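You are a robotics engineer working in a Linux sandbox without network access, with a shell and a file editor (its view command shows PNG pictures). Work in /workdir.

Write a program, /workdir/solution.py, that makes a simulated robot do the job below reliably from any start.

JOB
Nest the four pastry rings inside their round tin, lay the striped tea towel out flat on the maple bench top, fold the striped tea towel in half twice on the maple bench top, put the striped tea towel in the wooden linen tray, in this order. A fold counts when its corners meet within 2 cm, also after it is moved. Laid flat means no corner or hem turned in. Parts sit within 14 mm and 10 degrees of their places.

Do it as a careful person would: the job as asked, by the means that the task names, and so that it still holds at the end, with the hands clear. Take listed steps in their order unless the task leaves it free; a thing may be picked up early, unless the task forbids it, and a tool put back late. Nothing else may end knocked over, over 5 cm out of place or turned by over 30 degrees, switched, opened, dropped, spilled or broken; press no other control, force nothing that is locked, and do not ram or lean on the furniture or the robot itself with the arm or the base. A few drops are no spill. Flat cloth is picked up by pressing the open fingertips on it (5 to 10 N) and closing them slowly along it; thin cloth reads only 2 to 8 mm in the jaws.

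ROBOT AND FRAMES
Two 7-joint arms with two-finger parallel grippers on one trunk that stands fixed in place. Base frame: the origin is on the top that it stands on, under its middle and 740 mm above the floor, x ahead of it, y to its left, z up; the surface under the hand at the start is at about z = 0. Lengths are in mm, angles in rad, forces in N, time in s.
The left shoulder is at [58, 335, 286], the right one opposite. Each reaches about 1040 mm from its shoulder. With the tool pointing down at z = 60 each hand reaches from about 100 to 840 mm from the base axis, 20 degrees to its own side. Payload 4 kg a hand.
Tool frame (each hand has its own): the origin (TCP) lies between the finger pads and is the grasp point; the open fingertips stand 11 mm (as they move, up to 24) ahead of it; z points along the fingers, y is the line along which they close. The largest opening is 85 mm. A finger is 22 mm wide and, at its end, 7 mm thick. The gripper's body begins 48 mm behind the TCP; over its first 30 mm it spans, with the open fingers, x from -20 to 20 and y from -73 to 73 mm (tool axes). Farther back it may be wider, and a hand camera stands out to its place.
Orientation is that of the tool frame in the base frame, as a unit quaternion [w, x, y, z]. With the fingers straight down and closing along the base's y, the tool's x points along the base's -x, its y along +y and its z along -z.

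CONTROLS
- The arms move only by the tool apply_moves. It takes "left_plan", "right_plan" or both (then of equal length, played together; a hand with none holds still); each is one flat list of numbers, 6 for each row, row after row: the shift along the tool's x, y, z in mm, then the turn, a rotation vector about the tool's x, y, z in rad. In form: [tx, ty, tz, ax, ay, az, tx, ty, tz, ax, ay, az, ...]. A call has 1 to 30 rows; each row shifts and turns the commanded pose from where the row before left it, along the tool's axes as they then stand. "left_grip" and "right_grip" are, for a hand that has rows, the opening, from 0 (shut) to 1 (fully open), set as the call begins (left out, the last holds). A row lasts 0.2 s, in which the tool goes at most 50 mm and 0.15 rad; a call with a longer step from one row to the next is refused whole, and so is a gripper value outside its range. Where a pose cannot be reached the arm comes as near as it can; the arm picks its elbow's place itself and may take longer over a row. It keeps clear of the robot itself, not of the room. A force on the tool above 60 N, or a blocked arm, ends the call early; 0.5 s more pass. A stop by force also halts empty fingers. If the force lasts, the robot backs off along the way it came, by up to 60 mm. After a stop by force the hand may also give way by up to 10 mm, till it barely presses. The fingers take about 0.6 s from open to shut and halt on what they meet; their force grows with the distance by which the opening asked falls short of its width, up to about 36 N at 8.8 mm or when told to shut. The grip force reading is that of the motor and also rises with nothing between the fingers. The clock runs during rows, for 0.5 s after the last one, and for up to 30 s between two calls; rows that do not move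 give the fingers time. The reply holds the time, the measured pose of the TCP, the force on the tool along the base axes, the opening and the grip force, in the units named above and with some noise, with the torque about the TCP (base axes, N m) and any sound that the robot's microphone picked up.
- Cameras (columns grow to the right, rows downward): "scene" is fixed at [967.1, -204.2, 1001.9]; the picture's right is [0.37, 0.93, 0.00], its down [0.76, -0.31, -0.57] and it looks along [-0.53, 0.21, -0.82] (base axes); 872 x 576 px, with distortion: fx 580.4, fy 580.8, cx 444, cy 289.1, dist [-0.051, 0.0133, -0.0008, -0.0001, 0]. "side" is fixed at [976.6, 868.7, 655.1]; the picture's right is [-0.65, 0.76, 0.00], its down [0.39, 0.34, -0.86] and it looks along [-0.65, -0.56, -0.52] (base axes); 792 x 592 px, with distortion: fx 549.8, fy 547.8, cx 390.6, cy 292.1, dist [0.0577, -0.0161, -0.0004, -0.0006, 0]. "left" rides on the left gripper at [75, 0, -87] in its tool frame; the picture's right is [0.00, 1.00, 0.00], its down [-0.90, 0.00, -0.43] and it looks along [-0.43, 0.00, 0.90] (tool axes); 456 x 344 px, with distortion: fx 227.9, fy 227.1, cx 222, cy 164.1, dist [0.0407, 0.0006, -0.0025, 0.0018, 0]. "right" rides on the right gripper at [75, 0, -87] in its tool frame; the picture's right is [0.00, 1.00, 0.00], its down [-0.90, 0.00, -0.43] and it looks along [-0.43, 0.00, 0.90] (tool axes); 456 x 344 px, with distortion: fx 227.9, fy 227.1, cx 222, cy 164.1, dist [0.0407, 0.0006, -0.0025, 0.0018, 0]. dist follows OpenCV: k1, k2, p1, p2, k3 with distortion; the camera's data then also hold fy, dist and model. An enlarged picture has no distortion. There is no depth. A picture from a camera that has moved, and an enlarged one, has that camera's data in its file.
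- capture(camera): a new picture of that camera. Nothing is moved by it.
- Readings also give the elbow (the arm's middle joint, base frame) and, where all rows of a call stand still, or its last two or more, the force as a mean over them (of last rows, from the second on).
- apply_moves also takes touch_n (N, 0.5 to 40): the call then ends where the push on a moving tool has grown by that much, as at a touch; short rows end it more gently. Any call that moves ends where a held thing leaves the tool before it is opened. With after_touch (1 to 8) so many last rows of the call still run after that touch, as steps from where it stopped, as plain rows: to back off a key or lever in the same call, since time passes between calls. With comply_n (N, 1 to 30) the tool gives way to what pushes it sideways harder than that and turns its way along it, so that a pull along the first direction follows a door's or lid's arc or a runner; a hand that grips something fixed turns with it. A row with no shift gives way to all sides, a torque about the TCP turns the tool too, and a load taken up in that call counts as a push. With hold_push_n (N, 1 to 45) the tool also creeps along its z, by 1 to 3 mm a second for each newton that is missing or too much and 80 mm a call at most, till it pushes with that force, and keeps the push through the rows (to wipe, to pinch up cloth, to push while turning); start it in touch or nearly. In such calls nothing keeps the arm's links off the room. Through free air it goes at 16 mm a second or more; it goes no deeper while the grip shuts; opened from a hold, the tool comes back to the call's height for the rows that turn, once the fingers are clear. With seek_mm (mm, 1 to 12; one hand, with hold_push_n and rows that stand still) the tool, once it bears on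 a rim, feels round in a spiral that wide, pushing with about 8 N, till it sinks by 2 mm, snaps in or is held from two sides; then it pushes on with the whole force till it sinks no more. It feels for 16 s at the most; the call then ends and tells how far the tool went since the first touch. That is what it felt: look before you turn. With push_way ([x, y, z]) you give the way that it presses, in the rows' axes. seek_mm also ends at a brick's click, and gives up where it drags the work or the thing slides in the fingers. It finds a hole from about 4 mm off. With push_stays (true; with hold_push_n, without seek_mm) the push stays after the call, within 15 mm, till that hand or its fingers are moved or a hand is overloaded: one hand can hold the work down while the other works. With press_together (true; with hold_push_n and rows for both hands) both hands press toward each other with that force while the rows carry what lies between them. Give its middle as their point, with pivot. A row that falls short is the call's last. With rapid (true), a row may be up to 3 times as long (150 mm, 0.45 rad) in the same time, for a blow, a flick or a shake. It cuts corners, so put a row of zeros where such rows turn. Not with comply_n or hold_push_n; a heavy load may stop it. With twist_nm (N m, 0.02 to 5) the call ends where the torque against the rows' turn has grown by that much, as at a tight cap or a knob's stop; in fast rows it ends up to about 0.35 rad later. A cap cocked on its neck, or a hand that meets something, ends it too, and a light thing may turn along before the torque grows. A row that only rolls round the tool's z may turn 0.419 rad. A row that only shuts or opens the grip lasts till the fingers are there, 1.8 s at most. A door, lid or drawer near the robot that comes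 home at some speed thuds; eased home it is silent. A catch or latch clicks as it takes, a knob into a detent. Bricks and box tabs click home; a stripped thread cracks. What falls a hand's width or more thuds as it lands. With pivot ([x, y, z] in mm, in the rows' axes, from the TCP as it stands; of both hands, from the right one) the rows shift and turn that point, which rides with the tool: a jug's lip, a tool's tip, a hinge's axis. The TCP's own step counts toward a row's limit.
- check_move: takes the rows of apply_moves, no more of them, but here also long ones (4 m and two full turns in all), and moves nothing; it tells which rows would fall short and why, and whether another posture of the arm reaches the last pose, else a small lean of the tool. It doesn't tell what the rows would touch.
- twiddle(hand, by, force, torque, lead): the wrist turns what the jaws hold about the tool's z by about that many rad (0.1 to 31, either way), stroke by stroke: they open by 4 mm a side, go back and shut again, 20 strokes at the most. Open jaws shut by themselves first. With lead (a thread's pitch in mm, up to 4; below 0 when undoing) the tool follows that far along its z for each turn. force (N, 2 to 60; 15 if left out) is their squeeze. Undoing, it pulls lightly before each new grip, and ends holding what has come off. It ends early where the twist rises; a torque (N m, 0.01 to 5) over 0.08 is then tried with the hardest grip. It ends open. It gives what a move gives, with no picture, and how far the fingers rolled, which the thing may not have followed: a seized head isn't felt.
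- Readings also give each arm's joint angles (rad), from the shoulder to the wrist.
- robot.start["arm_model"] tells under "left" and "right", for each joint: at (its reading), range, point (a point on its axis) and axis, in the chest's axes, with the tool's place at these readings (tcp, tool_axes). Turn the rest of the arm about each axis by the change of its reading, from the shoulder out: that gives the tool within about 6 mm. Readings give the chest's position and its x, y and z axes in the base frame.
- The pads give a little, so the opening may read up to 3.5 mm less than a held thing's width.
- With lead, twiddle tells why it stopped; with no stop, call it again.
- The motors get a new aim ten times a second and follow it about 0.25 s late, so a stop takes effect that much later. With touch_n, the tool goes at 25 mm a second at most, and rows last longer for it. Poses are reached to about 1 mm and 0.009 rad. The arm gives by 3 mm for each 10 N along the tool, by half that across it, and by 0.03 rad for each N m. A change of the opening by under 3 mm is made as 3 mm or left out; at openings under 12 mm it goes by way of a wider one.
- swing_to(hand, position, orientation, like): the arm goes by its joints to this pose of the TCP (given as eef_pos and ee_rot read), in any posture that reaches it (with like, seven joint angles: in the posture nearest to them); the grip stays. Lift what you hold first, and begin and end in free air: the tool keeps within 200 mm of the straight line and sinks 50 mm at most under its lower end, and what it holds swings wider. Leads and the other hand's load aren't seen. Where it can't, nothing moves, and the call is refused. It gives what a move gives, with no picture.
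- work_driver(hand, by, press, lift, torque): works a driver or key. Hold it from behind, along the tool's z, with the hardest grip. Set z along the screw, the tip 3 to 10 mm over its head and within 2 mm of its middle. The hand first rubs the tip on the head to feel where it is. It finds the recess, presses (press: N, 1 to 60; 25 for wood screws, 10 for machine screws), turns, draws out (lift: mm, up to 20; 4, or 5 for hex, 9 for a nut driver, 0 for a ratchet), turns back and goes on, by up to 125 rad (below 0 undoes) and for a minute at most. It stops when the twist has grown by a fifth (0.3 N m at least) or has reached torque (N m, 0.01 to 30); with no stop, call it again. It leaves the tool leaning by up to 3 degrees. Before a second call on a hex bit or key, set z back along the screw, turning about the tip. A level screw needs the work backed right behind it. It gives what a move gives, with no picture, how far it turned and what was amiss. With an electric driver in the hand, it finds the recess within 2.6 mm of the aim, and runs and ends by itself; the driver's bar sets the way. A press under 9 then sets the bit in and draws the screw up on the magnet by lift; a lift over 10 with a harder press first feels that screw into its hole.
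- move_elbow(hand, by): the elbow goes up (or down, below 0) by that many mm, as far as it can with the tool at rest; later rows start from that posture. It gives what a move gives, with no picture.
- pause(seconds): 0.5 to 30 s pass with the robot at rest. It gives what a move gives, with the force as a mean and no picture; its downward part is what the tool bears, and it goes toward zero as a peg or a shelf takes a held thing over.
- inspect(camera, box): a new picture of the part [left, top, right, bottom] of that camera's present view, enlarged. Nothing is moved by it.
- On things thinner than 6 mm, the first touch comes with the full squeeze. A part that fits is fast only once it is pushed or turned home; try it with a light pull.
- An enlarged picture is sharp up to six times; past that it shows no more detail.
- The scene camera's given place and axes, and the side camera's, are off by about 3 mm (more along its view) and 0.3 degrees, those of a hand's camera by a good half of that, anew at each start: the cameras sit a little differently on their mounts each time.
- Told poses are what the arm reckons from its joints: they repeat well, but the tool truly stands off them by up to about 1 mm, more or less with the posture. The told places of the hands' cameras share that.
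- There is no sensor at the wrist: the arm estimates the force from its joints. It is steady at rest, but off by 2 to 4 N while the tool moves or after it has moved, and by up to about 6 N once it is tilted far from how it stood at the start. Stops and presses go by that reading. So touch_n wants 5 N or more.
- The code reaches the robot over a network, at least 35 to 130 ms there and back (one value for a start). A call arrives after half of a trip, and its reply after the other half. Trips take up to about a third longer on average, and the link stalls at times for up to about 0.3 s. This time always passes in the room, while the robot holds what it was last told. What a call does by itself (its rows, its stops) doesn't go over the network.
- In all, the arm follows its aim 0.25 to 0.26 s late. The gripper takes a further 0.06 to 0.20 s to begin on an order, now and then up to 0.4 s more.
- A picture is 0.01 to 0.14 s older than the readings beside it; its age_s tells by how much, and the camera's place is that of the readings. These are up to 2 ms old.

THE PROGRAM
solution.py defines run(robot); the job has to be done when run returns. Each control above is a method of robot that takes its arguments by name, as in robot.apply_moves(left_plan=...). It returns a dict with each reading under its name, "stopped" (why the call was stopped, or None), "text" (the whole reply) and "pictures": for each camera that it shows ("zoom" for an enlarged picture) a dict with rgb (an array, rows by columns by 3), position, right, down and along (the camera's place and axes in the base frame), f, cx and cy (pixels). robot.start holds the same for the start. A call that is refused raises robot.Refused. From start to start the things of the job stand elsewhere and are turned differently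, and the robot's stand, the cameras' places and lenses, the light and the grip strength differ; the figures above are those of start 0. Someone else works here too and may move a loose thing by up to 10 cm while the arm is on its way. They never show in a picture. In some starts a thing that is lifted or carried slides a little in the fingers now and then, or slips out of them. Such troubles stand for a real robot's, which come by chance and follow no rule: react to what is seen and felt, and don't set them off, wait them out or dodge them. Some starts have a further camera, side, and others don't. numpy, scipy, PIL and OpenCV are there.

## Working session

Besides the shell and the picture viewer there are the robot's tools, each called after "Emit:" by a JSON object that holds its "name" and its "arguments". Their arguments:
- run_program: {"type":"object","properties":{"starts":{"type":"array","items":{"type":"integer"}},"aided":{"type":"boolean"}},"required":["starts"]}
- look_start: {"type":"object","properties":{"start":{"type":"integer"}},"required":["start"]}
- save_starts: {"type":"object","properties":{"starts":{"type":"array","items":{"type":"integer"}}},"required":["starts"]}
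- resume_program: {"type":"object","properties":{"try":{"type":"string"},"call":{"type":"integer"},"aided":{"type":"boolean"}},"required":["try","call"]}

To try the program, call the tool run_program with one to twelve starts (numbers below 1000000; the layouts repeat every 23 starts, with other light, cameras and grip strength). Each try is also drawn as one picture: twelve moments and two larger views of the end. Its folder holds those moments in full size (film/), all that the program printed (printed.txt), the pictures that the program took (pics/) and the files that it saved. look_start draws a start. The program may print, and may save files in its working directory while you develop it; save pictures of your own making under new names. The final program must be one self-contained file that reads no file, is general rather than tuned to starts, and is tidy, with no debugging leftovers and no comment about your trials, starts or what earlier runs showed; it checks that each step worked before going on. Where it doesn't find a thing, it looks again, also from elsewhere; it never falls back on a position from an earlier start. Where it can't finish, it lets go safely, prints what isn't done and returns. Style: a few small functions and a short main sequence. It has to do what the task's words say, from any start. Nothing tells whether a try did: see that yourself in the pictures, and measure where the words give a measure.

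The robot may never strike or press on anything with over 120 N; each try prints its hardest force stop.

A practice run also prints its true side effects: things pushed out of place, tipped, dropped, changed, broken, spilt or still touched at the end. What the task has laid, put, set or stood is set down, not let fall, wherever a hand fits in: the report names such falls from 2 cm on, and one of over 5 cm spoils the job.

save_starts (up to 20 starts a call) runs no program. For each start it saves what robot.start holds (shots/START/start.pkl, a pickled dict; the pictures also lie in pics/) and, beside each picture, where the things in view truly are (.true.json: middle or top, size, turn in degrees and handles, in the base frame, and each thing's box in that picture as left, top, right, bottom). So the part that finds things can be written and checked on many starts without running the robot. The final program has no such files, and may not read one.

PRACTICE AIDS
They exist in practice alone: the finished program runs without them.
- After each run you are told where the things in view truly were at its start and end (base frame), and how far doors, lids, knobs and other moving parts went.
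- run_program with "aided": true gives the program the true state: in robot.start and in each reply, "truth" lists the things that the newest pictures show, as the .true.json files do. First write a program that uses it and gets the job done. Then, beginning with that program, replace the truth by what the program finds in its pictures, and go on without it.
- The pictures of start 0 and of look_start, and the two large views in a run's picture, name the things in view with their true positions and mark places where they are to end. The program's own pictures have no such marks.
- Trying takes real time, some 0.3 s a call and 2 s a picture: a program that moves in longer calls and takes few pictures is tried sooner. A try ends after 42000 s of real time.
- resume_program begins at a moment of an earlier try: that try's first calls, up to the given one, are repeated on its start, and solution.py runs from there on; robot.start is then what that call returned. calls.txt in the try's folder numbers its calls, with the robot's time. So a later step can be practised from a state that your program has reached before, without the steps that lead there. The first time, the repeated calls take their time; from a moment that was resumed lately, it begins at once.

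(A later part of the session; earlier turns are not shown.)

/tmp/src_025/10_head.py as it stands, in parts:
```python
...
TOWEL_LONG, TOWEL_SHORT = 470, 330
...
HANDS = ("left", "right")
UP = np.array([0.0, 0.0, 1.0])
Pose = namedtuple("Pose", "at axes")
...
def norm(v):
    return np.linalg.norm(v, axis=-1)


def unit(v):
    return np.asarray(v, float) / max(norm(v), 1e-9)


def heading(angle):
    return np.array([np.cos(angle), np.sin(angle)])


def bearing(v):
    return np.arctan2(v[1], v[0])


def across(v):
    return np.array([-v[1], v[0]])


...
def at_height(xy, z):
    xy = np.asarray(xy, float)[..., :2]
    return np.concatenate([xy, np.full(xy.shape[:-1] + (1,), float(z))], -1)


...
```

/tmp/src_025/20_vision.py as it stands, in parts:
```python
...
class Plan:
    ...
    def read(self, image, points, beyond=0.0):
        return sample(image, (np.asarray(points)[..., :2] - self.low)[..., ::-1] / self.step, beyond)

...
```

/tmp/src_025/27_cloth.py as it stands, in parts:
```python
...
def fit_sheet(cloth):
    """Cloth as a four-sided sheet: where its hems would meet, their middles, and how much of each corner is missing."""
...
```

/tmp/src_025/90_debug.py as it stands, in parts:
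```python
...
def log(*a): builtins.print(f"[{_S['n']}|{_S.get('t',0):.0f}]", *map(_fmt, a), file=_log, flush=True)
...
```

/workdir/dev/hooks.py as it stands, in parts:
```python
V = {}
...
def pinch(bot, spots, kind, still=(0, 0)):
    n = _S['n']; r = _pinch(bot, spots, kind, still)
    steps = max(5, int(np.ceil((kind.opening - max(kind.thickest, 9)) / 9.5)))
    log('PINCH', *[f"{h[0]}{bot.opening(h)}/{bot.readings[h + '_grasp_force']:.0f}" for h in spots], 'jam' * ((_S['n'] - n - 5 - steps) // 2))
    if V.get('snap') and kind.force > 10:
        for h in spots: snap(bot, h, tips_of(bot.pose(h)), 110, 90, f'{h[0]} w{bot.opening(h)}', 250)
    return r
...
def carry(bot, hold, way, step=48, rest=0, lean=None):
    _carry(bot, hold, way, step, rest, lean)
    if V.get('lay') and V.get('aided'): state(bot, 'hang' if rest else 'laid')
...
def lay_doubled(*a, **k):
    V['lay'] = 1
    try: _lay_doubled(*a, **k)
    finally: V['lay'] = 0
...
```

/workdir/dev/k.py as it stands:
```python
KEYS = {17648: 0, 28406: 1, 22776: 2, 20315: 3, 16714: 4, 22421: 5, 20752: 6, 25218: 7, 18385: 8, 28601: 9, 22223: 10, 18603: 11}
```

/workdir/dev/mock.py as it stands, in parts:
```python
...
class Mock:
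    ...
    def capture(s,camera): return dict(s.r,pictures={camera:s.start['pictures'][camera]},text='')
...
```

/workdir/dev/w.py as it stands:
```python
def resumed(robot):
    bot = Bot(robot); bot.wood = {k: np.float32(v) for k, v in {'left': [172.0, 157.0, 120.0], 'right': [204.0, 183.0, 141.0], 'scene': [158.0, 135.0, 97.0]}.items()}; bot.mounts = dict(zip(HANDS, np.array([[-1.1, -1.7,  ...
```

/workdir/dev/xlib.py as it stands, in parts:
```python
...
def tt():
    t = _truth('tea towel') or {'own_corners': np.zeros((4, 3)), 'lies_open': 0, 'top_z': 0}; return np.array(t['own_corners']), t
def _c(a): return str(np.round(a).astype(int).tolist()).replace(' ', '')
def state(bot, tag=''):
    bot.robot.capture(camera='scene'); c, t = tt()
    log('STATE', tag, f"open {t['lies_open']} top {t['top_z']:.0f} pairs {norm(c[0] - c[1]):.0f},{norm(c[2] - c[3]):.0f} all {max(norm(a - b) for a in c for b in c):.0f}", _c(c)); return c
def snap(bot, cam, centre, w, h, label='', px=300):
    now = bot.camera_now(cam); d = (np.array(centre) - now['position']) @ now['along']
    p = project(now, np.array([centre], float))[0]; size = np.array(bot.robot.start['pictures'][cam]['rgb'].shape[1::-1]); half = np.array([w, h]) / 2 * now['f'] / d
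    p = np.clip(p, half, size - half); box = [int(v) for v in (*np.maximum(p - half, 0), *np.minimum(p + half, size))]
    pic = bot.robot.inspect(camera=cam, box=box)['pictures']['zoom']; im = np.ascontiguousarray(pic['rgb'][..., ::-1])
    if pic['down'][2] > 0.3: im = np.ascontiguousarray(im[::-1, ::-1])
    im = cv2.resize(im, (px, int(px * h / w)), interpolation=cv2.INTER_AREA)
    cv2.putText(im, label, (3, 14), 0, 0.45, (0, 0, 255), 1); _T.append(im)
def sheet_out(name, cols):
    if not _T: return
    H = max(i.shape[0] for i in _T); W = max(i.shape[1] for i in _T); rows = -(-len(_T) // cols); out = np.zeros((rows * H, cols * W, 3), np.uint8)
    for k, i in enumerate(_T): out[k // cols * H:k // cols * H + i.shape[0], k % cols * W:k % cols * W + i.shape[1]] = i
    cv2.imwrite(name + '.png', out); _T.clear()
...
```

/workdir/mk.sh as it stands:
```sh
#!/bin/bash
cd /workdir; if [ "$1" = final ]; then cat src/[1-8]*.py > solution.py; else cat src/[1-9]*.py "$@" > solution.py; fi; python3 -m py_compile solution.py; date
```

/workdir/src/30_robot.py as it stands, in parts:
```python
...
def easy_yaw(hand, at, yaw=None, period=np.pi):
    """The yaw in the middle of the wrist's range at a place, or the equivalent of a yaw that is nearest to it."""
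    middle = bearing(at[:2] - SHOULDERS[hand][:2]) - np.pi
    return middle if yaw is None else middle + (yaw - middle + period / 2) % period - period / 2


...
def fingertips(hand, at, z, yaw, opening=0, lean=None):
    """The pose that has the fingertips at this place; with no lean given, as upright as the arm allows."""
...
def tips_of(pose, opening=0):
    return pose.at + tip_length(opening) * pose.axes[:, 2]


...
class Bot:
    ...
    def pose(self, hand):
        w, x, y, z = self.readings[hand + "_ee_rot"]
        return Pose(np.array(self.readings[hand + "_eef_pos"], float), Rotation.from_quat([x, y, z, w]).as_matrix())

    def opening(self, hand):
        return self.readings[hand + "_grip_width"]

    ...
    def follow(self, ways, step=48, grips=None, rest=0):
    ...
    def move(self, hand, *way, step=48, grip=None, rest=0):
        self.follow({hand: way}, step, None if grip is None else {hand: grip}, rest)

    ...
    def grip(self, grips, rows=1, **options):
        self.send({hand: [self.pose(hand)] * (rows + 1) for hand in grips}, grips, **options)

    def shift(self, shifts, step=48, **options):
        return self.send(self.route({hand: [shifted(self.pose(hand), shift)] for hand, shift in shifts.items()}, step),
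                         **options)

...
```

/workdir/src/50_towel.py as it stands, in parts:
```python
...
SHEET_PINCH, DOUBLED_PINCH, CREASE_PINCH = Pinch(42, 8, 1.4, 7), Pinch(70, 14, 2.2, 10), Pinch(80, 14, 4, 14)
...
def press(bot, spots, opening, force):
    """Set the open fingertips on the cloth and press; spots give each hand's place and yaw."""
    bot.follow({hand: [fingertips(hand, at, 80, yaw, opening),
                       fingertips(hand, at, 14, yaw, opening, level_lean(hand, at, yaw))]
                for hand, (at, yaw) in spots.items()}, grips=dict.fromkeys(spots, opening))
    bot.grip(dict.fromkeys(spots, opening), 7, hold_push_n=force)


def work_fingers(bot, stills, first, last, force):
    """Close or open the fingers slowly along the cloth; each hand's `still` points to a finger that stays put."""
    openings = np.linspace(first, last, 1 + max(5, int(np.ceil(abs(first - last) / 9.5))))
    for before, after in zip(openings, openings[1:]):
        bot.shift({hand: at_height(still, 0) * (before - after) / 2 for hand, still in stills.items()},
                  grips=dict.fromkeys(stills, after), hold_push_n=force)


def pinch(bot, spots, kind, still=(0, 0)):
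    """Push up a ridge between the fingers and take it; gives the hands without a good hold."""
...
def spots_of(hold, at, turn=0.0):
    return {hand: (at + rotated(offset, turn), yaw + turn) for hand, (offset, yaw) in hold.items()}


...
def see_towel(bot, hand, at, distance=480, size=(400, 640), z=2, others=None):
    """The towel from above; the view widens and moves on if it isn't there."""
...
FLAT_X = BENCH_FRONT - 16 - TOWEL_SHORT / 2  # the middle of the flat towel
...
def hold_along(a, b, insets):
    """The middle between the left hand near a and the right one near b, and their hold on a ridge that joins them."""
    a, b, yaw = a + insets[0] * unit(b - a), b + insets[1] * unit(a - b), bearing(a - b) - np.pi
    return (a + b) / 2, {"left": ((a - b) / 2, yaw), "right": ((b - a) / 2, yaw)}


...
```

View /workdir/v/a.png

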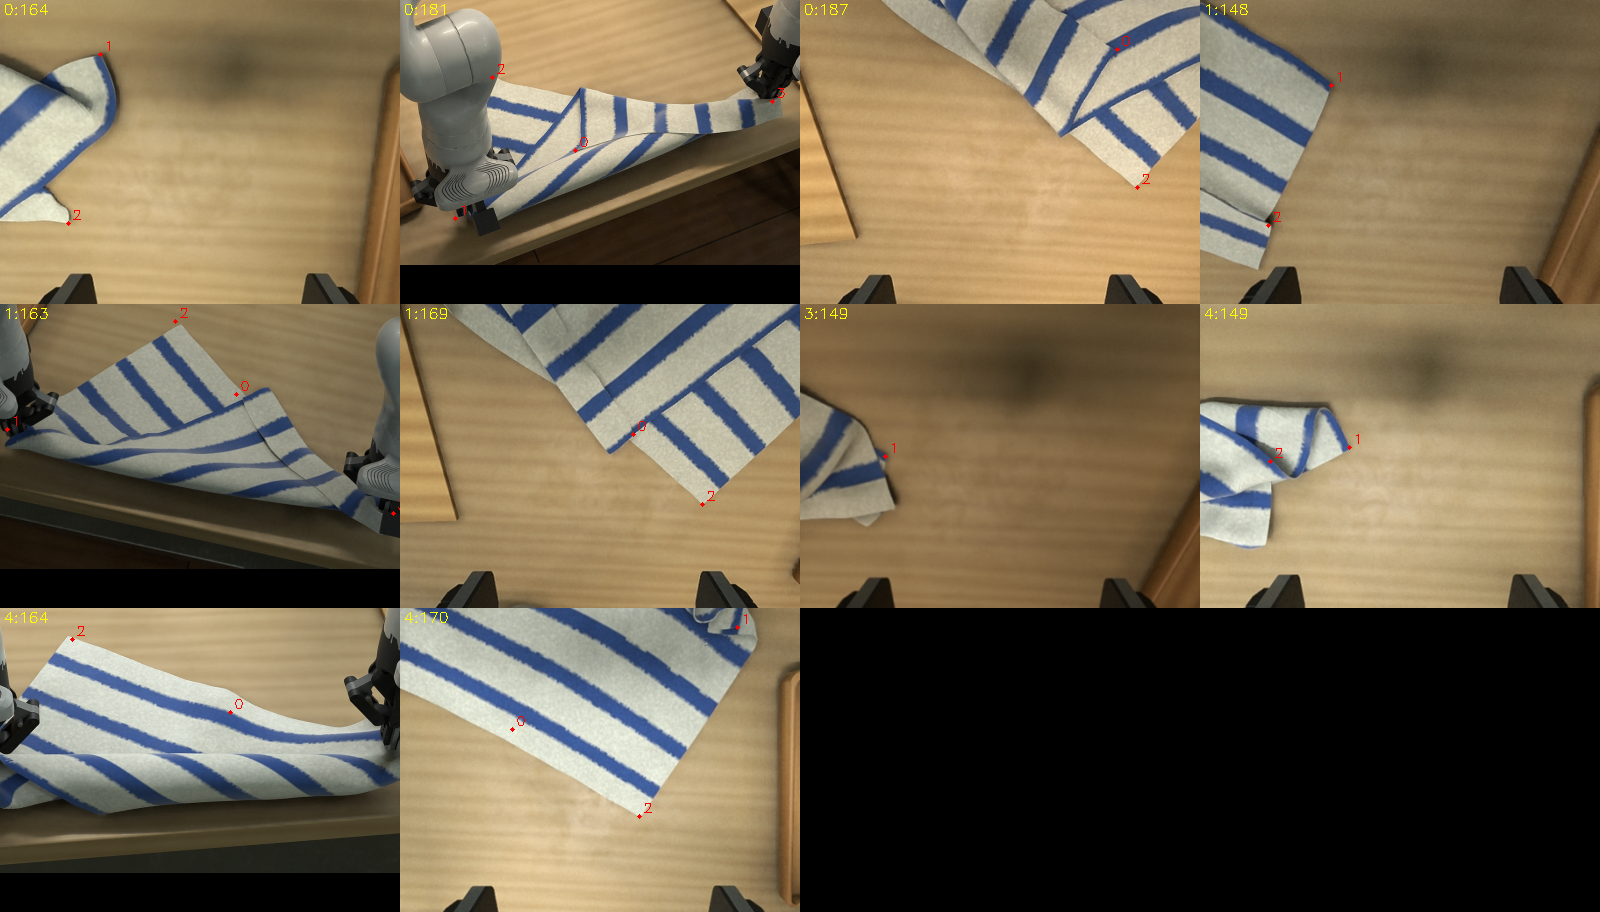

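```bash
cd /workdir; cat dev/w.py | cut -c1-300; cat > dev/r4.py <<'E'

def corners_now(bot):
    bot.robot.capture(camera='scene'); return tt()[0]
def edge_pinch(bot, edges, w, e, force, dip, last=9, lift=5):
    """edges: hand -> (point, inward)"""
    hands = list(edges)
    spots = {h: (p + (w / 2 - e) * n, easy_yaw(h, p, bearing(n) + np.pi / 2)) for h, (p, n) in edges.items()}
    bot.follow({h: [fingertips(h, at, 80, yaw, w), fingertips(h, at, 16, yaw, w, dip * edges[h][1])] for h, (at, yaw) in spots.items()}, grips=dict.fromkeys(hands, w))
    bot.grip(dict.fromkeys(hands, w), 7, hold_push_n=force)
    work_fingers(bot, {h: edges[h][1] for h in hands}, w, last, force)
    for h in hands: snap(bot, h, tips_of(bot.pose(h)), 110, 80, f'{h[0]} closing', 260)
    if lift: bot.shift(dict.fromkeys(hands, lift * UP))
    bot.grip(dict.fromkeys(hands, 0))
    bot.shift(dict.fromkeys(hands, 20 * UP))
    for h in hands: snap(bot, h, tips_of(bot.pose(h)), 110, 80, f'{h[0]} w{bot.opening(h)}', 260)
    return {h: (tips_of(bot.pose(h))[:2], spots[h][1]) for h in hands}
def trial_e(bot, sheet, w, e, force, dip, slant, dx=0, y=105):
    a, b = sheet.hems[[0, 2]] + [dx, 0]; n = unit(b - a); state(bot, 'pre')
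    spots = edge_pinch(bot, {'left': (a, n), 'right': (b, -n)}, w, e, force, dip); state(bot, 'pinched')
    at = (spots['left'][0] + spots['right'][0]) / 2; hold = {h: (p - at, yaw) for h, (p, yaw) in spots.items()}
    length, middle, direction = TOWEL_SHORT / 2, np.array([290, y + 10]), -0.17
    carry(bot, hold, [(at, 0.7 * length, 0)], 30)
    way, turn = heading(direction), (direction - bearing(a - b)) % np.pi - np.pi / 2
    carry(bot, hold, [(middle - way * (length / 2 + 45), length + 20, turn)], 35, 4, -slant * way if slant else None)
    snap(bot, 'scene', at_height(middle - way * (length / 2 + 45), 100), 420, 320, 'hang', 260)
    lay_doubled(bot, hold, length, middle + way * (length / 2 - 10), way, turn, slant=slant)
    state(bot, 'END'); see_towel(bot, "left", middle, 350, (280, 360), 7); snap(bot, 'left', at_height(middle, 5), 330, 250, 'end', 260)
def _run(robot):
    bot = resumed(robot); V['aided'] = 1
    try:
        sheet = fit_sheet(see_towel(bot, "left", (FLAT_X, 105), 480, (400, 340), 5)); trial_e(bot, sheet, *ARGS)
    finally: sheet_out('exp', 6)
E
cat > dev/go.sh <<'E'
#!/bin/bash
# go.sh experiment.py "ARGS"
cd /workdir; echo "ARGS = $2" > dev/args.py; ./mk.sh dev/xlib.py dev/k.py dev/hooks.py dev/w.py dev/$1 dev/args.py
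E
cat > dev/last.sh <<'E'
#!/bin/bash
cd /workdir; d=$(ls -td runs/*/ | head -1); echo $d; grep -E "STATE|TRIAL|PRINT|Trouble|Error|PINCH" $d/log.txt | cut -c1-230; cp $d/exp.png v/exp.png 2>/dev/null
E
chmod +x dev/*.sh; dev/go.sh r4.py "(42, 6, 8, 0.07, 0.5)"
```

```text
def resumed(robot):
    bot = Bot(robot); bot.wood = {k: np.float32(v) for k, v in {'left': [172.0, 157.0, 120.0], 'right': [204.0, 183.0, 141.0], 'scene': [158.0, 135.0, 97.0]}.items()}; bot.mounts = dict(zip(HANDS, np.array([[-1.1, -1.7, 0.5], [-0.5, -1.1, -2.0]]))); return bot
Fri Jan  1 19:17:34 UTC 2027
```

Emit:
{"name": "resume_program", "arguments": {"try": "029_start16", "call": 223, "aided": true}}

```text
start 16: the program ran to its end; ended at 326 s after 35 calls; force stops 0; side effects: linen tray was pushed out of place; picture: runs/031_start16/film.png
truly, at the start (base frame, mm): shallow round tin middle [441.0, 631.0, 17.0], turned -177.0 degrees; red pastry ring middle [464.0, 482.0, 24.0], turned 76.0 degrees; yellow pastry ring middle [342.0, 415.0, 20.0], turned 106.0 degrees; green pastry ring middle [294.0, 567.0, 24.0], turned -79.0 degrees; blue pastry ring middle [395.0, 489.0, 24.0], turned -79.0 degrees; striped tea towel middle [323.0, 188.0, 23.0], its own corners [[332.0, 223.0, 1.0], [259.0, 82.0, 2.0], [349.0, 130.0, 31.0], [436.0, 328.0, 2.0]], 20% lying open; maple bench top top [182.0, 180.0, 0.0], turned 90.0 degrees; wooden linen tray top [360.0, -210.0, 6.0], turned 102.0 degrees; long drying board middle [391.0, 537.0, 5.0], turned 101.0 degrees; wooden linen tray middle [360.0, -210.0, 15.0], turned 102.0 degrees
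truly, at the end (base frame, mm): shallow round tin middle [441.0, 631.0, 17.0], turned -177.0 degrees; red pastry ring middle [440.0, 632.0, 27.0], turned 109.0 degrees; yellow pastry ring middle [440.0, 632.0, 27.0], turned 128.0 degrees; green pastry ring middle [440.0, 633.0, 27.0], turned -86.0 degrees; blue pastry ring middle [441.0, 632.0, 27.0], turned -66.0 degrees; striped tea towel middle [297.0, 107.0, 11.0], its own corners [[182.0, 33.0, 1.0], [248.0, 24.0, 1.0], [205.0, 2.0, 1.0], [232.0, 6.0, 1.0]], 26% lying open; maple bench top top [182.0, 180.0, 0.0], turned 90.0 degrees; wooden linen tray top [362.0, -276.0, 6.0], turned 102.0 degrees; wooden linen tray middle [362.0, -276.0, 15.0], turned 102.0 degrees
truly, parts that move: cream bakery box right front ear turns from 90 (shut) to 0 (open) degrees: -0 at the start, -0 to -0 on the way, -0 at the end; cream bakery box right back ear turns from 90 (shut) to 0 (open) degrees: 0 at the start, 0 to 0 on the way, 0 at the end; cream bakery box right side turns from 90 (shut) to 0 (open) degrees: 0 at the start, 0 to 0 on the way, 0 at the end; cream bakery box right lid wing turns from 90 (shut) to 0 (open) degrees: 0 at the start, 0 to 0 on the way, 0 at the end; cream bakery box wall top turns from 90 (shut) to 0 (open) degrees: -0 at the start, -0 to -0 on the way, -0 at the end; cream bakery box front wall turns from 90 (shut) to 0 (open) degrees: -0 at the start, -0 to -0 on the way, -0 at the end; cream bakery box back wall turns from 90 (shut) to 0 (open) degrees: -0 at the start, -0 to -0 on the way, -0 at the end
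```

```bash
cd /workdir; dev/last.sh
```

```text
runs/031_start16/
[4|295] STATE pre open 0.51 top 15 pairs 9,6 all 336 [[561,-2,1],[556,-8,5],[225,-8,5],[227,-4,1]]
[19|310] STATE pinched open 0.45 top 43 pairs 9,8 all 306 [[552,-5,1],[545,-10,5],[246,-14,4],[251,-9,1]]
[24|316] STATE hang open 0.15 top 210 pairs 59,8 all 98 [[147,40,5],[178,21,52],[111,13,92],[118,16,93]]
[26|319] STATE laid open 0.25 top 45 pairs 67,24 all 67 [[182,33,1],[248,24,1],[210,1,1],[233,6,1]]
[29|322] STATE END open 0.26 top 37 pairs 67,27 all 67 [[182,33,1],[248,24,1],[205,2,1],[232,6,1]]
```

View /workdir/v/exp.png

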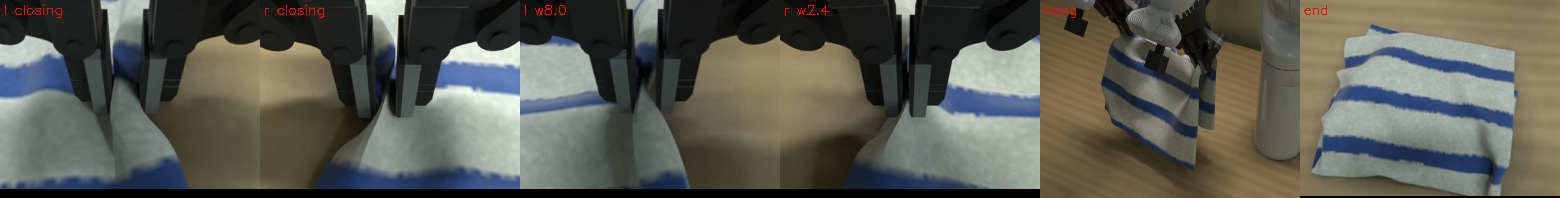

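```bash
cd /workdir; cat > dev/r5.py <<'E'

def corners_now(bot):
    bot.robot.capture(camera='scene'); return tt()[0]
def gather(bot, spots, w, f, step=9.5, last=9, lift=5, up=20, still=(0, 0), pressed=False):
    hands = list(spots)
    if not pressed: press(bot, spots, w, f)
    ops = np.linspace(w, last, 1 + max(1, int(np.ceil((w - last) / step))))
    for a, b in zip(ops, ops[1:]):
        bot.shift(dict.fromkeys(hands, at_height(still, 0) * (a - b) / 2), grips=dict.fromkeys(hands, b), hold_push_n=f)
    if lift: bot.shift(dict.fromkeys(hands, lift * UP))
    bot.grip(dict.fromkeys(hands, 0))
    if up: bot.shift(dict.fromkeys(hands, up * UP))
def flatten(bot):
    c = corners_now(bot); y = c[:, 1].mean() + 105; near, far = c[2:, 0].max() + 22, c[:2, 0].min() - 22; gap = 290 - (far - near); mid = (near + far) / 2
    for dy in (-55,):
        spots = {'left': (np.array([far, y + dy]), -np.pi / 2 - np.pi), 'right': (np.array([near, y + dy]), -np.pi / 2)}
        spots = {h: (p, easy_yaw(h, p, 0.0)) for h, (p, _) in spots.items()}
        press(bot, spots, 70, 10)
        bot.shift({'left': np.array([gap / 2 + 2 + 392 - mid, 0, 0]), 'right': np.array([-gap / 2 - 2 + 392 - mid, 0, 0])}, 6, hold_push_n=10)
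        bot.shift(dict.fromkeys(HANDS, 90 * UP))
def trial(bot, k, w, f, seq=0, inset=26, **kw):
    c0 = corners_now(bot); far, near = (c0[0] + c0[1])[:2] / 2, (c0[2] + c0[3])[:2] / 2
    b = near + (far - near) * (11 + k) / 22; a = b + 232 * across(unit(far - near))
    at, hold = hold_along(a, b, (24, inset)); spots = spots_of(hold, at)
    if seq:
        gather(bot, {'left': spots['left']}, 42, 8, up=seq); gather(bot, {'right': spots['right']}, w, f, **kw)
    else: gather(bot, spots, w, f, **kw)
    snap(bot, 'right', tips_of(bot.pose('right')), 100, 70, f'{w},{f} w{bot.opening("right")}', 220)
    bot.follow({h: [Pose(at_height(bot.pose(h).at, 24 + 55), bot.pose(h).axes)] for h in HANDS}, 20, rest=1)
    d = corners_now(bot) - c0; u = unit(far - near); s = d[:, :2] @ u
    log('TRIAL', k, w, f, seq, inset, kw, f"w {bot.opening('left')},{bot.opening('right')} slip far {s[0] - s[1]:.0f} near {s[2] - s[3]:.0f} top {s[1] + s[2]:.0f} bot {s[0] + s[3]:.0f}", _c(s), 'pre', _c([c0[0, 0] - c0[1, 0], c0[2, 0] - c0[3, 0], norm(far - near)]))
    bot.shift(dict.fromkeys(HANDS, -40 * UP)); bot.grip(dict.fromkeys(HANDS, 40)); bot.shift(dict.fromkeys(HANDS, 90 * UP))
    flatten(bot)
def _run(robot):
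    bot = resumed(robot)
    try:
        for k, a in zip((0, 3, -3, 1, -2, 4, -1, 2, -4) * 3, ARGS): trial(bot, k, **a)
    finally: sheet_out('exp', 7)
E
dev/go.sh r5.py "[dict(w=42,f=8,step=6.6), dict(w=42,f=8,step=6.6,seq=25), dict(w=34,f=10,step=5,seq=25), dict(w=42,f=14,step=6.6), dict(w=42,f=8,step=6.6,inset=13), dict(w=34,f=10,step=5), dict(w=50,f=10,step=8.2,seq=25)]"
```

```text
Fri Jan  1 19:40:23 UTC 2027
```

Emit:
{"name": "resume_program", "arguments": {"try": "029_start16", "call": 223, "aided": true}}

```text
start 16: the program ran to its end; ended at 540 s after 184 calls; force stops 0; side effects: linen tray was pushed out of place; striped towel is still touched; picture: runs/032_start16/film.png
truly, at the start (base frame, mm): shallow round tin middle [441.0, 631.0, 17.0], turned -177.0 degrees; red pastry ring middle [464.0, 482.0, 24.0], turned 76.0 degrees; yellow pastry ring middle [342.0, 415.0, 20.0], turned 106.0 degrees; green pastry ring middle [294.0, 567.0, 24.0], turned -79.0 degrees; blue pastry ring middle [395.0, 489.0, 24.0], turned -79.0 degrees; striped tea towel middle [323.0, 188.0, 23.0], its own corners [[332.0, 223.0, 1.0], [259.0, 82.0, 2.0], [349.0, 130.0, 31.0], [436.0, 328.0, 2.0]], 20% lying open; maple bench top top [182.0, 180.0, 0.0], turned 90.0 degrees; wooden linen tray top [360.0, -210.0, 6.0], turned 102.0 degrees; long drying board middle [391.0, 537.0, 5.0], turned 101.0 degrees; wooden linen tray middle [360.0, -210.0, 15.0], turned 102.0 degrees
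truly, at the end (base frame, mm): shallow round tin middle [441.0, 631.0, 17.0], turned -177.0 degrees; red pastry ring middle [440.0, 632.0, 27.0], turned 109.0 degrees; yellow pastry ring middle [440.0, 632.0, 27.0], turned 128.0 degrees; green pastry ring middle [440.0, 633.0, 27.0], turned -86.0 degrees; blue pastry ring middle [441.0, 632.0, 27.0], turned -66.0 degrees; striped tea towel middle [406.0, 134.0, 21.0], its own corners [[585.0, 29.0, 1.0], [545.0, 87.0, 2.0], [226.0, 107.0, 5.0], [249.0, 29.0, 1.0]], 43% lying open; maple bench top top [182.0, 180.0, 0.0], turned 90.0 degrees; wooden linen tray top [362.0, -276.0, 6.0], turned 102.0 degrees; wooden linen tray middle [362.0, -276.0, 15.0], turned 102.0 degrees; cream bakery box middle [212.0, 118.0, -308.0], turned 0.0 degrees; cream bakery box right side middle [315.0, 118.0, -308.0], turned to 0.0 degrees (shut 90.0, open 0.0); cream bakery box front wall middle [212.0, 20.0, -308.0], turned to -0.0 degrees (shut 90.0, open 0.0); cream bakery box right front ear middle [315.0, 18.0, -308.0], turned to -0.0 degrees (shut 90.0, open 0.0); cream bakery box wall top middle [212.0, -5.0, -308.0], turned to -0.0 degrees (shut 90.0, open 0.0); cream bakery box inner wall middle [212.0, -29.0, -308.0], turned to 0.0 degrees (shut 90.0, open 0.0); cream bakery box right back ear middle [315.0, 216.0, -308.0], turned to 0.0 degrees (shut 90.0, open 0.0)
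truly, parts that move: cream bakery box right front ear turns from 90 (shut) to 0 (open) degrees: -0 at the start, -0 to -0 on the way, -0 at the end; cream bakery box right back ear turns from 90 (shut) to 0 (open) degrees: 0 at the start, 0 to 0 on the way, 0 at the end; cream bakery box right side turns from 90 (shut) to 0 (open) degrees: 0 at the start, 0 to 0 on the way, 0 at the end; cream bakery box right lid wing turns from 90 (shut) to 0 (open) degrees: 0 at the start, 0 to 0 on the way, 0 at the end; cream bakery box front wall turns from 90 (shut) to 0 (open) degrees: -0 at the start, -0 to -0 on the way, -0 at the end; cream bakery box wall top turns from 90 (shut) to 0 (open) degrees: -0 at the start, -0 to -0 on the way, -0 at the end; cream bakery box back wall turns from 90 (shut) to 0 (open) degrees: -0 at the start, -0 to -0 on the way, -0 at the end; cream bakery box inner wall turns from 90 (shut) to 0 (open) degrees: 0 at the start, 0 to 0 on the way, 0 at the end
```

```bash
cd /workdir; dev/last.sh
```

```text
runs/032_start16/
[14|307] TRIAL 0 42 8 0 26 {step:6.60} w 2.4,2.4 slip far 12 near 9 top 4 bot 7 [-17,-29,33,24] pre [5,-2,333]
[45|346] TRIAL 3 42 8 25 26 {step:6.60} w 2.4,2.4 slip far 40 near 8 top -17 bot 15 [-6,-46,29,21] pre [10,-3,336]
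[76|393] TRIAL -3 34 10 25 26 {step:5} w 2.0,0.0 slip far -2 near 4 top -6 bot -12 [-10,-8,2,-2] pre [14,-11,328]
[98|420] TRIAL 1 42 14 0 26 {step:6.60} w 2.4,2.0 slip far 18 near 12 top 7 bot 13 [-15,-33,40,28] pre [11,-7,335]
[120|446] TRIAL -2 42 8 0 13 {step:6.60} w 2.0,4.4 slip far 4 near 5 top -7 bot -8 [-38,-42,35,30] pre [15,-24,327]
[142|481] TRIAL 4 34 10 0 26 {step:5} w 0.0,2.0 slip far 57 near 26 top -24 bot 7 [0,-57,33,7] pre [9,-10,330]
[173|526] TRIAL -1 50 10 25 26 {step:8.20} w 0.0,2.4 slip far 37 near 17 top -15 bot 4 [-6,-43,28,10] pre [22,-1,326]
```

View /workdir/v/exp.png

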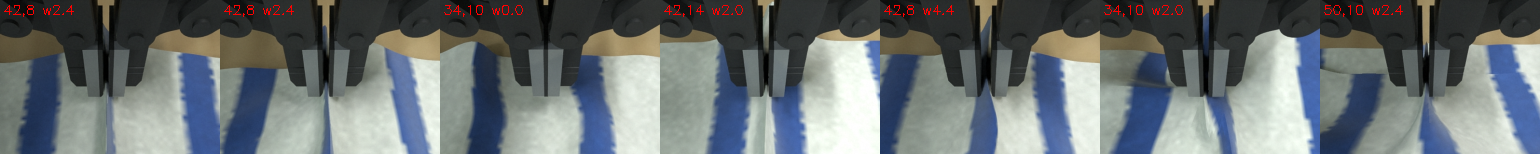

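```bash
cd /workdir; python3 - <<'E'
s=open('dev/r5.py').read()
s=s.replace("def trial(bot, k, w, f, seq=0, inset=26, **kw):","def trial(bot, k, w, f, seq=0, inset=(24, 26), **kw):")
s=s.replace("""    b = near + (far - near) * (11 + k) / 22; a = b + 232 * across(unit(far - near))
    at, hold = hold_along(a, b, (24, inset)); spots = spots_of(hold, at)
""","""    sheet = fit_sheet(see_towel(bot, "left", (FLAT_X, 105), 480, (400, 340), 5))
    a, b = sheet.hems[[0, 2]] + unit(far - near) * 15 * k
    at, hold = hold_along(a, b, inset); spots = spots_of(hold, at)
""")
s=s.replace("""    snap(bot, 'right', tips_of(bot.pose('right')), 100, 70, f'{w},{f} w{bot.opening("right")}', 220)
""","""    for h in HANDS: snap(bot, h, tips_of(bot.pose(h)), 100, 70, f'{w},{f} w{bot.opening(h)}', 200)
""")
s=s.replace("norm(far - near)]))","norm(far - near)]), 'dy', _c([c0[1, 1] - c0[0, 1], c0[2, 1] - c0[3, 1]]))").replace("sheet_out('exp', 7)","sheet_out('exp', 8)")
s=s.replace("zip((0, 3, -3, 1, -2, 4, -1, 2, -4) * 3, ARGS)","zip((0, 2, -2, 1, -1, 3, -3) * 3, ARGS)")
open('dev/r5.py','w').write(s)
E
dev/go.sh r5.py "[dict(w=42,f=8,step=6.6,inset=(10,10)), dict(w=42,f=8,step=6.6,inset=(5,5)), dict(w=42,f=8,step=6.6,inset=(14,14)), dict(w=42,f=12,step=6.6,inset=(10,10))]"
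```

```text
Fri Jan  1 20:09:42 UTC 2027
```

Emit:
{"name": "resume_program", "arguments": {"try": "029_start16", "call": 223, "aided": true}}

```text
start 16: the program ran to its end; ended at 422 s after 107 calls; force stops 0; side effects: linen tray was pushed out of place; picture: runs/033_start16/film.png
truly, at the start (base frame, mm): shallow round tin middle [441.0, 631.0, 17.0], turned -177.0 degrees; red pastry ring middle [464.0, 482.0, 24.0], turned 76.0 degrees; yellow pastry ring middle [342.0, 415.0, 20.0], turned 106.0 degrees; green pastry ring middle [294.0, 567.0, 24.0], turned -79.0 degrees; blue pastry ring middle [395.0, 489.0, 24.0], turned -79.0 degrees; striped tea towel middle [323.0, 188.0, 23.0], its own corners [[332.0, 223.0, 1.0], [259.0, 82.0, 2.0], [349.0, 130.0, 31.0], [436.0, 328.0, 2.0]], 20% lying open; maple bench top top [182.0, 180.0, 0.0], turned 90.0 degrees; wooden linen tray top [360.0, -210.0, 6.0], turned 102.0 degrees; long drying board middle [391.0, 537.0, 5.0], turned 101.0 degrees; wooden linen tray middle [360.0, -210.0, 15.0], turned 102.0 degrees
truly, at the end (base frame, mm): shallow round tin middle [441.0, 631.0, 17.0], turned -177.0 degrees; red pastry ring middle [440.0, 632.0, 27.0], turned 109.0 degrees; yellow pastry ring middle [440.0, 632.0, 27.0], turned 128.0 degrees; green pastry ring middle [440.0, 633.0, 27.0], turned -86.0 degrees; blue pastry ring middle [441.0, 632.0, 27.0], turned -66.0 degrees; striped tea towel middle [390.0, 100.0, 2.0], its own corners [[564.0, 5.0, 1.0], [555.0, -26.0, 3.0], [224.0, -26.0, 3.0], [229.0, -1.0, 1.0]], 54% lying open; maple bench top top [182.0, 180.0, 0.0], turned 90.0 degrees; wooden linen tray top [362.0, -276.0, 6.0], turned 102.0 degrees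; wooden linen tray middle [362.0, -276.0, 15.0], turned 102.0 degrees; cream bakery box front wall middle [212.0, 20.0, -308.0], turned to -0.0 degrees (shut 90.0, open 0.0); cream bakery box wall top middle [212.0, -5.0, -308.0], turned to -0.0 degrees (shut 90.0, open 0.0); cream bakery box right front ear middle [315.0, 18.0, -308.0], turned to -0.0 degrees (shut 90.0, open 0.0); cream bakery box inner wall middle [212.0, -29.0, -308.0], turned to 0.0 degrees (shut 90.0, open 0.0); cream bakery box middle [212.0, 118.0, -308.0], turned 0.0 degrees; cream bakery box right side middle [315.0, 118.0, -308.0], turned to 0.0 degrees (shut 90.0, open 0.0); cream bakery box left front ear middle [109.0, 18.0, -308.0], turned to -0.0 degrees (shut 90.0, open 0.0)
truly, parts that move: cream bakery box right back ear turns from 90 (shut) to 0 (open) degrees: 0 at the start, 0 to 0 on the way, 0 at the end; cream bakery box right front ear turns from 90 (shut) to 0 (open) degrees: -0 at the start, -0 to -0 on the way, -0 at the end; cream bakery box right side turns from 90 (shut) to 0 (open) degrees: 0 at the start, 0 to 0 on the way, 0 at the end; cream bakery box right lid wing turns from 90 (shut) to 0 (open) degrees: 0 at the start, 0 to 0 on the way, 0 at the end; cream bakery box back wall turns from 90 (shut) to 0 (open) degrees: -0 at the start, -0 to -0 on the way, -0 at the end; cream bakery box wall top turns from 90 (shut) to 0 (open) degrees: -0 at the start, -0 to -0 on the way, -0 at the end; cream bakery box front wall turns from 90 (shut) to 0 (open) degrees: -0 at the start, -0 to -0 on the way, -0 at the end; cream bakery box inner wall turns from 90 (shut) to 0 (open) degrees: 0 at the start, 0 to 0 on the way, 0 at the end
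```

```bash
cd /workdir; dev/last.sh
```

```text
runs/033_start16/
[18|312] TRIAL 0 42 8 0 [10,10] {step:6.60} w 4.0,2.4 slip far 12 near 14 top 3 bot 1 [-18,-30,33,19] pre [5,-2,333] dy [-6,-4]
[44|343] TRIAL 2 42 8 0 [5,5] {step:6.60} w 0.0,2.4 slip far 35 near 18 top -13 bot 4 [-6,-41,28,10] pre [8,-1,336] dy [-9,-10]
[70|376] TRIAL -2 42 8 0 [14,14] {step:6.60} w 2.4,2.8 slip far -0 near 5 top 9 bot 4 [-34,-34,43,38] pre [12,-6,334] dy [-26,-19]
[96|409] TRIAL 1 42 12 0 [10,10] {step:6.60} w 2.8,2.4 slip far 7 near 10 top 8 bot 5 [-25,-32,40,30] pre [15,-12,332] dy [-26,-13]
```

View /workdir/v/exp.png

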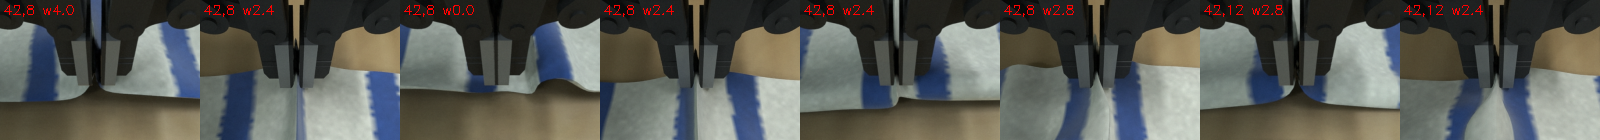

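```bash
cd /workdir; cat > dev/r6.py <<'E'

def corners_now(bot):
    bot.robot.capture(camera='scene'); return tt()[0]
def trial_t(bot, sheet, inset, H, back, w, zt, y=105):
    a, b = sheet.hems[[0, 2]]; n = unit(b - a); L = norm(b - a); state(bot, 'pre')
    at, hold = hold_along(a, b, (inset, back)); spots = spots_of(hold, at); yaw = spots['left'][1]
    pinch(bot, {'left': spots['left']}, SHEET_PINCH)
    R = L - inset
    def left_pose(h): return fingertips('left', b - n * np.sqrt(R * R - h * h), h, yaw, 0, n * np.arcsin(h / R))
    bot.move('right', fingertips('right', b + 60 * n, 150, yaw, 85), grip=85)
    for h in np.linspace(60, H, 3):
        bot.move('left', left_pose(h), step=20, rest=1)
        snap(bot, 'right', at_height(b - 80 * n, 20), 300, 260, f'H{h:.0f}', 260); state(bot, f'H{h:.0f}')
    snap(bot, 'scene', at_height(b - 100 * n, 40), 400, 340, 'tent', 260)
    p = spots['right'][0]
    bot.move('right', fingertips('right', p, 80, yaw, w), fingertips('right', p, zt, yaw, w), grip=w, step=25)
    snap(bot, 'right', tips_of(bot.pose('right')), 110, 95, 'down', 260)
    for o in np.linspace(w, 0, 5)[1:]: bot.grip({'right': o})
    snap(bot, 'right', tips_of(bot.pose('right')), 110, 95, f'w{bot.opening("right")}', 260); state(bot, f'shut {bot.opening("left")} {bot.opening("right")}')
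    length, middle, direction = TOWEL_SHORT / 2, np.array([290, y + 10]), -0.17
    carry(bot, hold, [(at, 0.7 * length, 0)], 30, 1)
    way, turn = heading(direction), (direction - bearing(a - b)) % np.pi - np.pi / 2
    lay_doubled(bot, hold, length, middle + way * (length / 2 - 10), way, turn, slant=1.05)
    state(bot, 'END'); see_towel(bot, "left", middle, 350, (280, 360), 7); snap(bot, 'left', at_height(middle, 5), 330, 285, 'end', 260)
def _run(robot):
    bot = resumed(robot); V['aided'] = 1
    try:
        sheet = fit_sheet(see_towel(bot, "left", (FLAT_X, 105), 480, (400, 340), 5)); trial_t(bot, sheet, *ARGS)
    finally: sheet_out('exp', 7)
E
dev/go.sh r6.py "(12, 120, 60, 50, 10)"
```

```text
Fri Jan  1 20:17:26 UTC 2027
```

Emit:
{"name": "resume_program", "arguments": {"try": "029_start16", "call": 223, "aided": true}}

```text
start 16: the program ran to its end; ended at 340 s after 37 calls; force stops 0; side effects: linen tray was pushed out of place; striped towel is still touched; picture: runs/034_start16/film.png
truly, at the start (base frame, mm): shallow round tin middle [441.0, 631.0, 17.0], turned -177.0 degrees; red pastry ring middle [464.0, 482.0, 24.0], turned 76.0 degrees; yellow pastry ring middle [342.0, 415.0, 20.0], turned 106.0 degrees; green pastry ring middle [294.0, 567.0, 24.0], turned -79.0 degrees; blue pastry ring middle [395.0, 489.0, 24.0], turned -79.0 degrees; striped tea towel middle [323.0, 188.0, 23.0], its own corners [[332.0, 223.0, 1.0], [259.0, 82.0, 2.0], [349.0, 130.0, 31.0], [436.0, 328.0, 2.0]], 20% lying open; maple bench top top [182.0, 180.0, 0.0], turned 90.0 degrees; wooden linen tray top [360.0, -210.0, 6.0], turned 102.0 degrees; long drying board middle [391.0, 537.0, 5.0], turned 101.0 degrees; wooden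 linen tray middle [360.0, -210.0, 15.0], turned 102.0 degrees
truly, at the end (base frame, mm): shallow round tin middle [441.0, 631.0, 17.0], turned -177.0 degrees; red pastry ring middle [440.0, 632.0, 27.0], turned 109.0 degrees; yellow pastry ring middle [440.0, 632.0, 27.0], turned 128.0 degrees; green pastry ring middle [440.0, 633.0, 27.0], turned -86.0 degrees; blue pastry ring middle [441.0, 632.0, 27.0], turned -66.0 degrees; striped tea towel middle [391.0, 111.0, 71.0], its own corners [[421.0, 50.0, 1.0], [419.0, 50.0, 3.0], [381.0, 29.0, 2.0], [385.0, 29.0, 1.0]], 12% lying open; maple bench top top [182.0, 180.0, 0.0], turned 90.0 degrees; wooden linen tray top [362.0, -276.0, 6.0], turned 102.0 degrees; long drying board middle [391.0, 537.0, 5.0], turned 101.0 degrees; wooden linen tray middle [362.0, -276.0, 15.0], turned 102.0 degrees
truly, parts that move: cream bakery box right back ear turns from 90 (shut) to 0 (open) degrees: 0 at the start, 0 to 0 on the way, 0 at the end; cream bakery box right side turns from 90 (shut) to 0 (open) degrees: 0 at the start, 0 to 0 on the way, 0 at the end; cream bakery box right lid wing turns from 90 (shut) to 0 (open) degrees: 0 at the start, 0 to 0 on the way, 0 at the end; cream bakery box back wall turns from 90 (shut) to 0 (open) degrees: -0 at the start, -0 to -0 on the way, -0 at the end; cream bakery box lid turns from 90 (shut) to 0 (open) degrees: 0 at the start, 0 to 0 on the way, 0 at the end; cream bakery box right front ear turns from 90 (shut) to 0 (open) degrees: -0 at the start, -0 to -0 on the way, -0 at the end; cream bakery box front wall turns from 90 (shut) to 0 (open) degrees: -0 at the start, -0 to -0 on the way, -0 at the end; cream bakery box wall top turns from 90 (shut) to 0 (open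) degrees: -0 at the start, -0 to -0 on the way, -0 at the end
<run_path>.Trouble: the towel slipped out of the fingers
```

```bash
cd /workdir; dev/last.sh
```

```text
runs/034_start16/
[4|295] STATE pre open 0.51 top 15 pairs 9,6 all 336 [[561,-2,1],[556,-8,5],[225,-8,5],[227,-4,1]]
[14|308] PINCH l4.0/17 
[18|314] STATE H60 open 0.44 top 80 pairs 8,5 all 328 [[558,22,1],[551,20,5],[230,16,5],[231,18,1]]
[21|315] STATE H90 open 0.38 top 110 pairs 8,5 all 317 [[553,35,1],[546,32,4],[236,31,5],[237,33,1]]
[24|317] STATE H120 open 0.3 top 143 pairs 9,5 all 294 [[543,56,1],[536,52,4],[249,48,5],[251,49,1]]
[33|338] STATE shut 4.0 4.8 open 0.26 top 143 pairs 10,5 all 242 [[516,46,1],[507,44,5],[274,36,5],[274,39,1]]
    raise Trouble("the towel slipped out of the fingers")
<run_path>.Trouble: the towel slipped out of the fingers
```

View /workdir/v/exp.png

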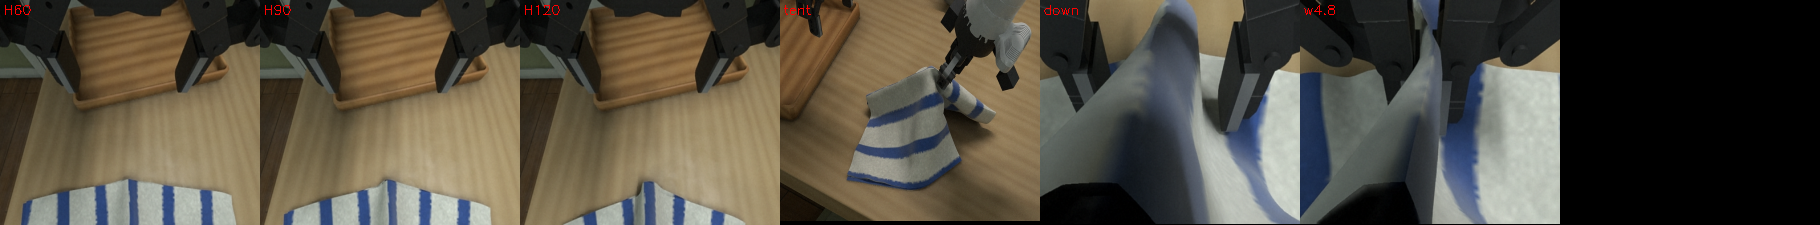

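```bash
cd /workdir; cat > dev/r6.py <<'E'

def trial_t(bot, sheet, inset, H, back, w, zt, pitch, dx=0, slant=1.05, y=105):
    a, b = sheet.hems[[0, 2]] + [dx, 0]; n = unit(b - a); L = norm(b - a); state(bot, 'pre')
    at, hold = hold_along(a, b, (inset, back)); spots = spots_of(hold, at); yaw = spots['left'][1]
    pinch(bot, {'left': spots['left']}, SHEET_PINCH)
    R = L - inset
    def left_pose(h): return fingertips('left', b - n * np.sqrt(R * R - h * h), h, yaw, 0)
    bot.move('left', left_pose(H / 2), left_pose(H), step=20, rest=1); state(bot, 'tent')
    p = spots['right'][0]
    bot.move('right', fingertips('right', p + 30 * n, 110, yaw, w), fingertips('right', p, 70, yaw, w, -pitch * n), grip=w)
    snap(bot, 'right', at_height(p, 20), 140, 120, 'over', 240)
    bot.move('right', fingertips('right', p, zt, yaw, w, -pitch * n), step=25)
    snap(bot, 'right', tips_of(bot.pose('right')), 110, 95, 'down', 240)
    for o in np.linspace(w, 0, 3)[1:]: bot.grip({'right': o})
    snap(bot, 'right', tips_of(bot.pose('right')), 110, 95, f'w{bot.opening("right")}', 240); state(bot, f'shut {bot.opening("left")} {bot.opening("right")}')
    length, middle, direction = TOWEL_SHORT / 2, np.array([290, y + 10]), -0.17
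    span = norm(tips_of(bot.pose('left')) - tips_of(bot.pose('right'))); log('TRIAL span', span, L - inset - back)
    hold = {h: (unit(o) * (span / 2 - 3), yw) for h, (o, yw) in hold.items()}
    carry(bot, hold, [(at, 0.7 * length, 0)], 30, 1)
    snap(bot, 'scene', at_height(at, 60), 400, 340, 'level', 240)
    way, turn = heading(direction), (direction - bearing(a - b)) % np.pi - np.pi / 2
    lay_doubled(bot, hold, length, middle + way * (length / 2 - 10), way, turn, slant=slant)
    state(bot, 'END'); see_towel(bot, "left", middle, 350, (280, 360), 7); snap(bot, 'left', at_height(middle, 5), 330, 285, 'end', 240)
def _run(robot):
    bot = resumed(robot); V['aided'] = 1
    try:
        sheet = fit_sheet(see_towel(bot, "left", (FLAT_X, 105), 480, (400, 340), 5)); trial_t(bot, sheet, *ARGS)
    finally: sheet_out('exp', 7)
E
dev/go.sh r6.py "(12, 110, 30, 48, 14, 0.25)"
```

```text
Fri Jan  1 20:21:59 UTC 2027
```

Emit:
{"name": "resume_program", "arguments": {"try": "029_start16", "call": 223, "aided": true}}

```text
start 16: the program ran to its end; ended at 343 s after 39 calls; force stops 0; side effects: linen tray was pushed out of place; picture: runs/035_start16/film.png
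truly, at the start (base frame, mm): shallow round tin middle [441.0, 631.0, 17.0], turned -177.0 degrees; red pastry ring middle [464.0, 482.0, 24.0], turned 76.0 degrees; yellow pastry ring middle [342.0, 415.0, 20.0], turned 106.0 degrees; green pastry ring middle [294.0, 567.0, 24.0], turned -79.0 degrees; blue pastry ring middle [395.0, 489.0, 24.0], turned -79.0 degrees; striped tea towel middle [323.0, 188.0, 23.0], its own corners [[332.0, 223.0, 1.0], [259.0, 82.0, 2.0], [349.0, 130.0, 31.0], [436.0, 328.0, 2.0]], 20% lying open; maple bench top top [182.0, 180.0, 0.0], turned 90.0 degrees; wooden linen tray top [360.0, -210.0, 6.0], turned 102.0 degrees; long drying board middle [391.0, 537.0, 5.0], turned 101.0 degrees; wooden linen tray middle [360.0, -210.0, 15.0], turned 102.0 degrees
truly, at the end (base frame, mm): shallow round tin middle [441.0, 631.0, 17.0], turned -177.0 degrees; red pastry ring middle [440.0, 632.0, 27.0], turned 109.0 degrees; yellow pastry ring middle [440.0, 632.0, 27.0], turned 128.0 degrees; green pastry ring middle [440.0, 633.0, 27.0], turned -86.0 degrees; blue pastry ring middle [441.0, 632.0, 27.0], turned -66.0 degrees; striped tea towel middle [296.0, 102.0, 5.0], its own corners [[195.0, 5.0, 1.0], [221.0, 16.0, 1.0], [208.0, -5.0, 5.0], [193.0, 4.0, 3.0]], 27% lying open; maple bench top top [182.0, 180.0, 0.0], turned 90.0 degrees; wooden linen tray top [362.0, -276.0, 6.0], turned 102.0 degrees; wooden linen tray middle [362.0, -276.0, 15.0], turned 102.0 degrees
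truly, parts that move: cream bakery box right back ear turns from 90 (shut) to 0 (open) degrees: 0 at the start, 0 to 0 on the way, 0 at the end; cream bakery box right side turns from 90 (shut) to 0 (open) degrees: 0 at the start, 0 to 0 on the way, 0 at the end; cream bakery box right lid wing turns from 90 (shut) to 0 (open) degrees: 0 at the start, 0 to 0 on the way, 0 at the end; cream bakery box back wall turns from 90 (shut) to 0 (open) degrees: -0 at the start, -0 to -0 on the way, -0 at the end; cream bakery box lid turns from 90 (shut) to 0 (open) degrees: 0 at the start, 0 to 0 on the way, 0 at the end; cream bakery box right front ear turns from 90 (shut) to 0 (open) degrees: -0 at the start, -0 to -0 on the way, -0 at the end; cream bakery box front wall turns from 90 (shut) to 0 (open) degrees: -0 at the start, -0 to -0 on the way, -0 at the end; cream bakery box wall top turns from 90 (shut) to 0 (open) degrees: -0 at the start, -0 to -0 on the way, -0 at the end
```

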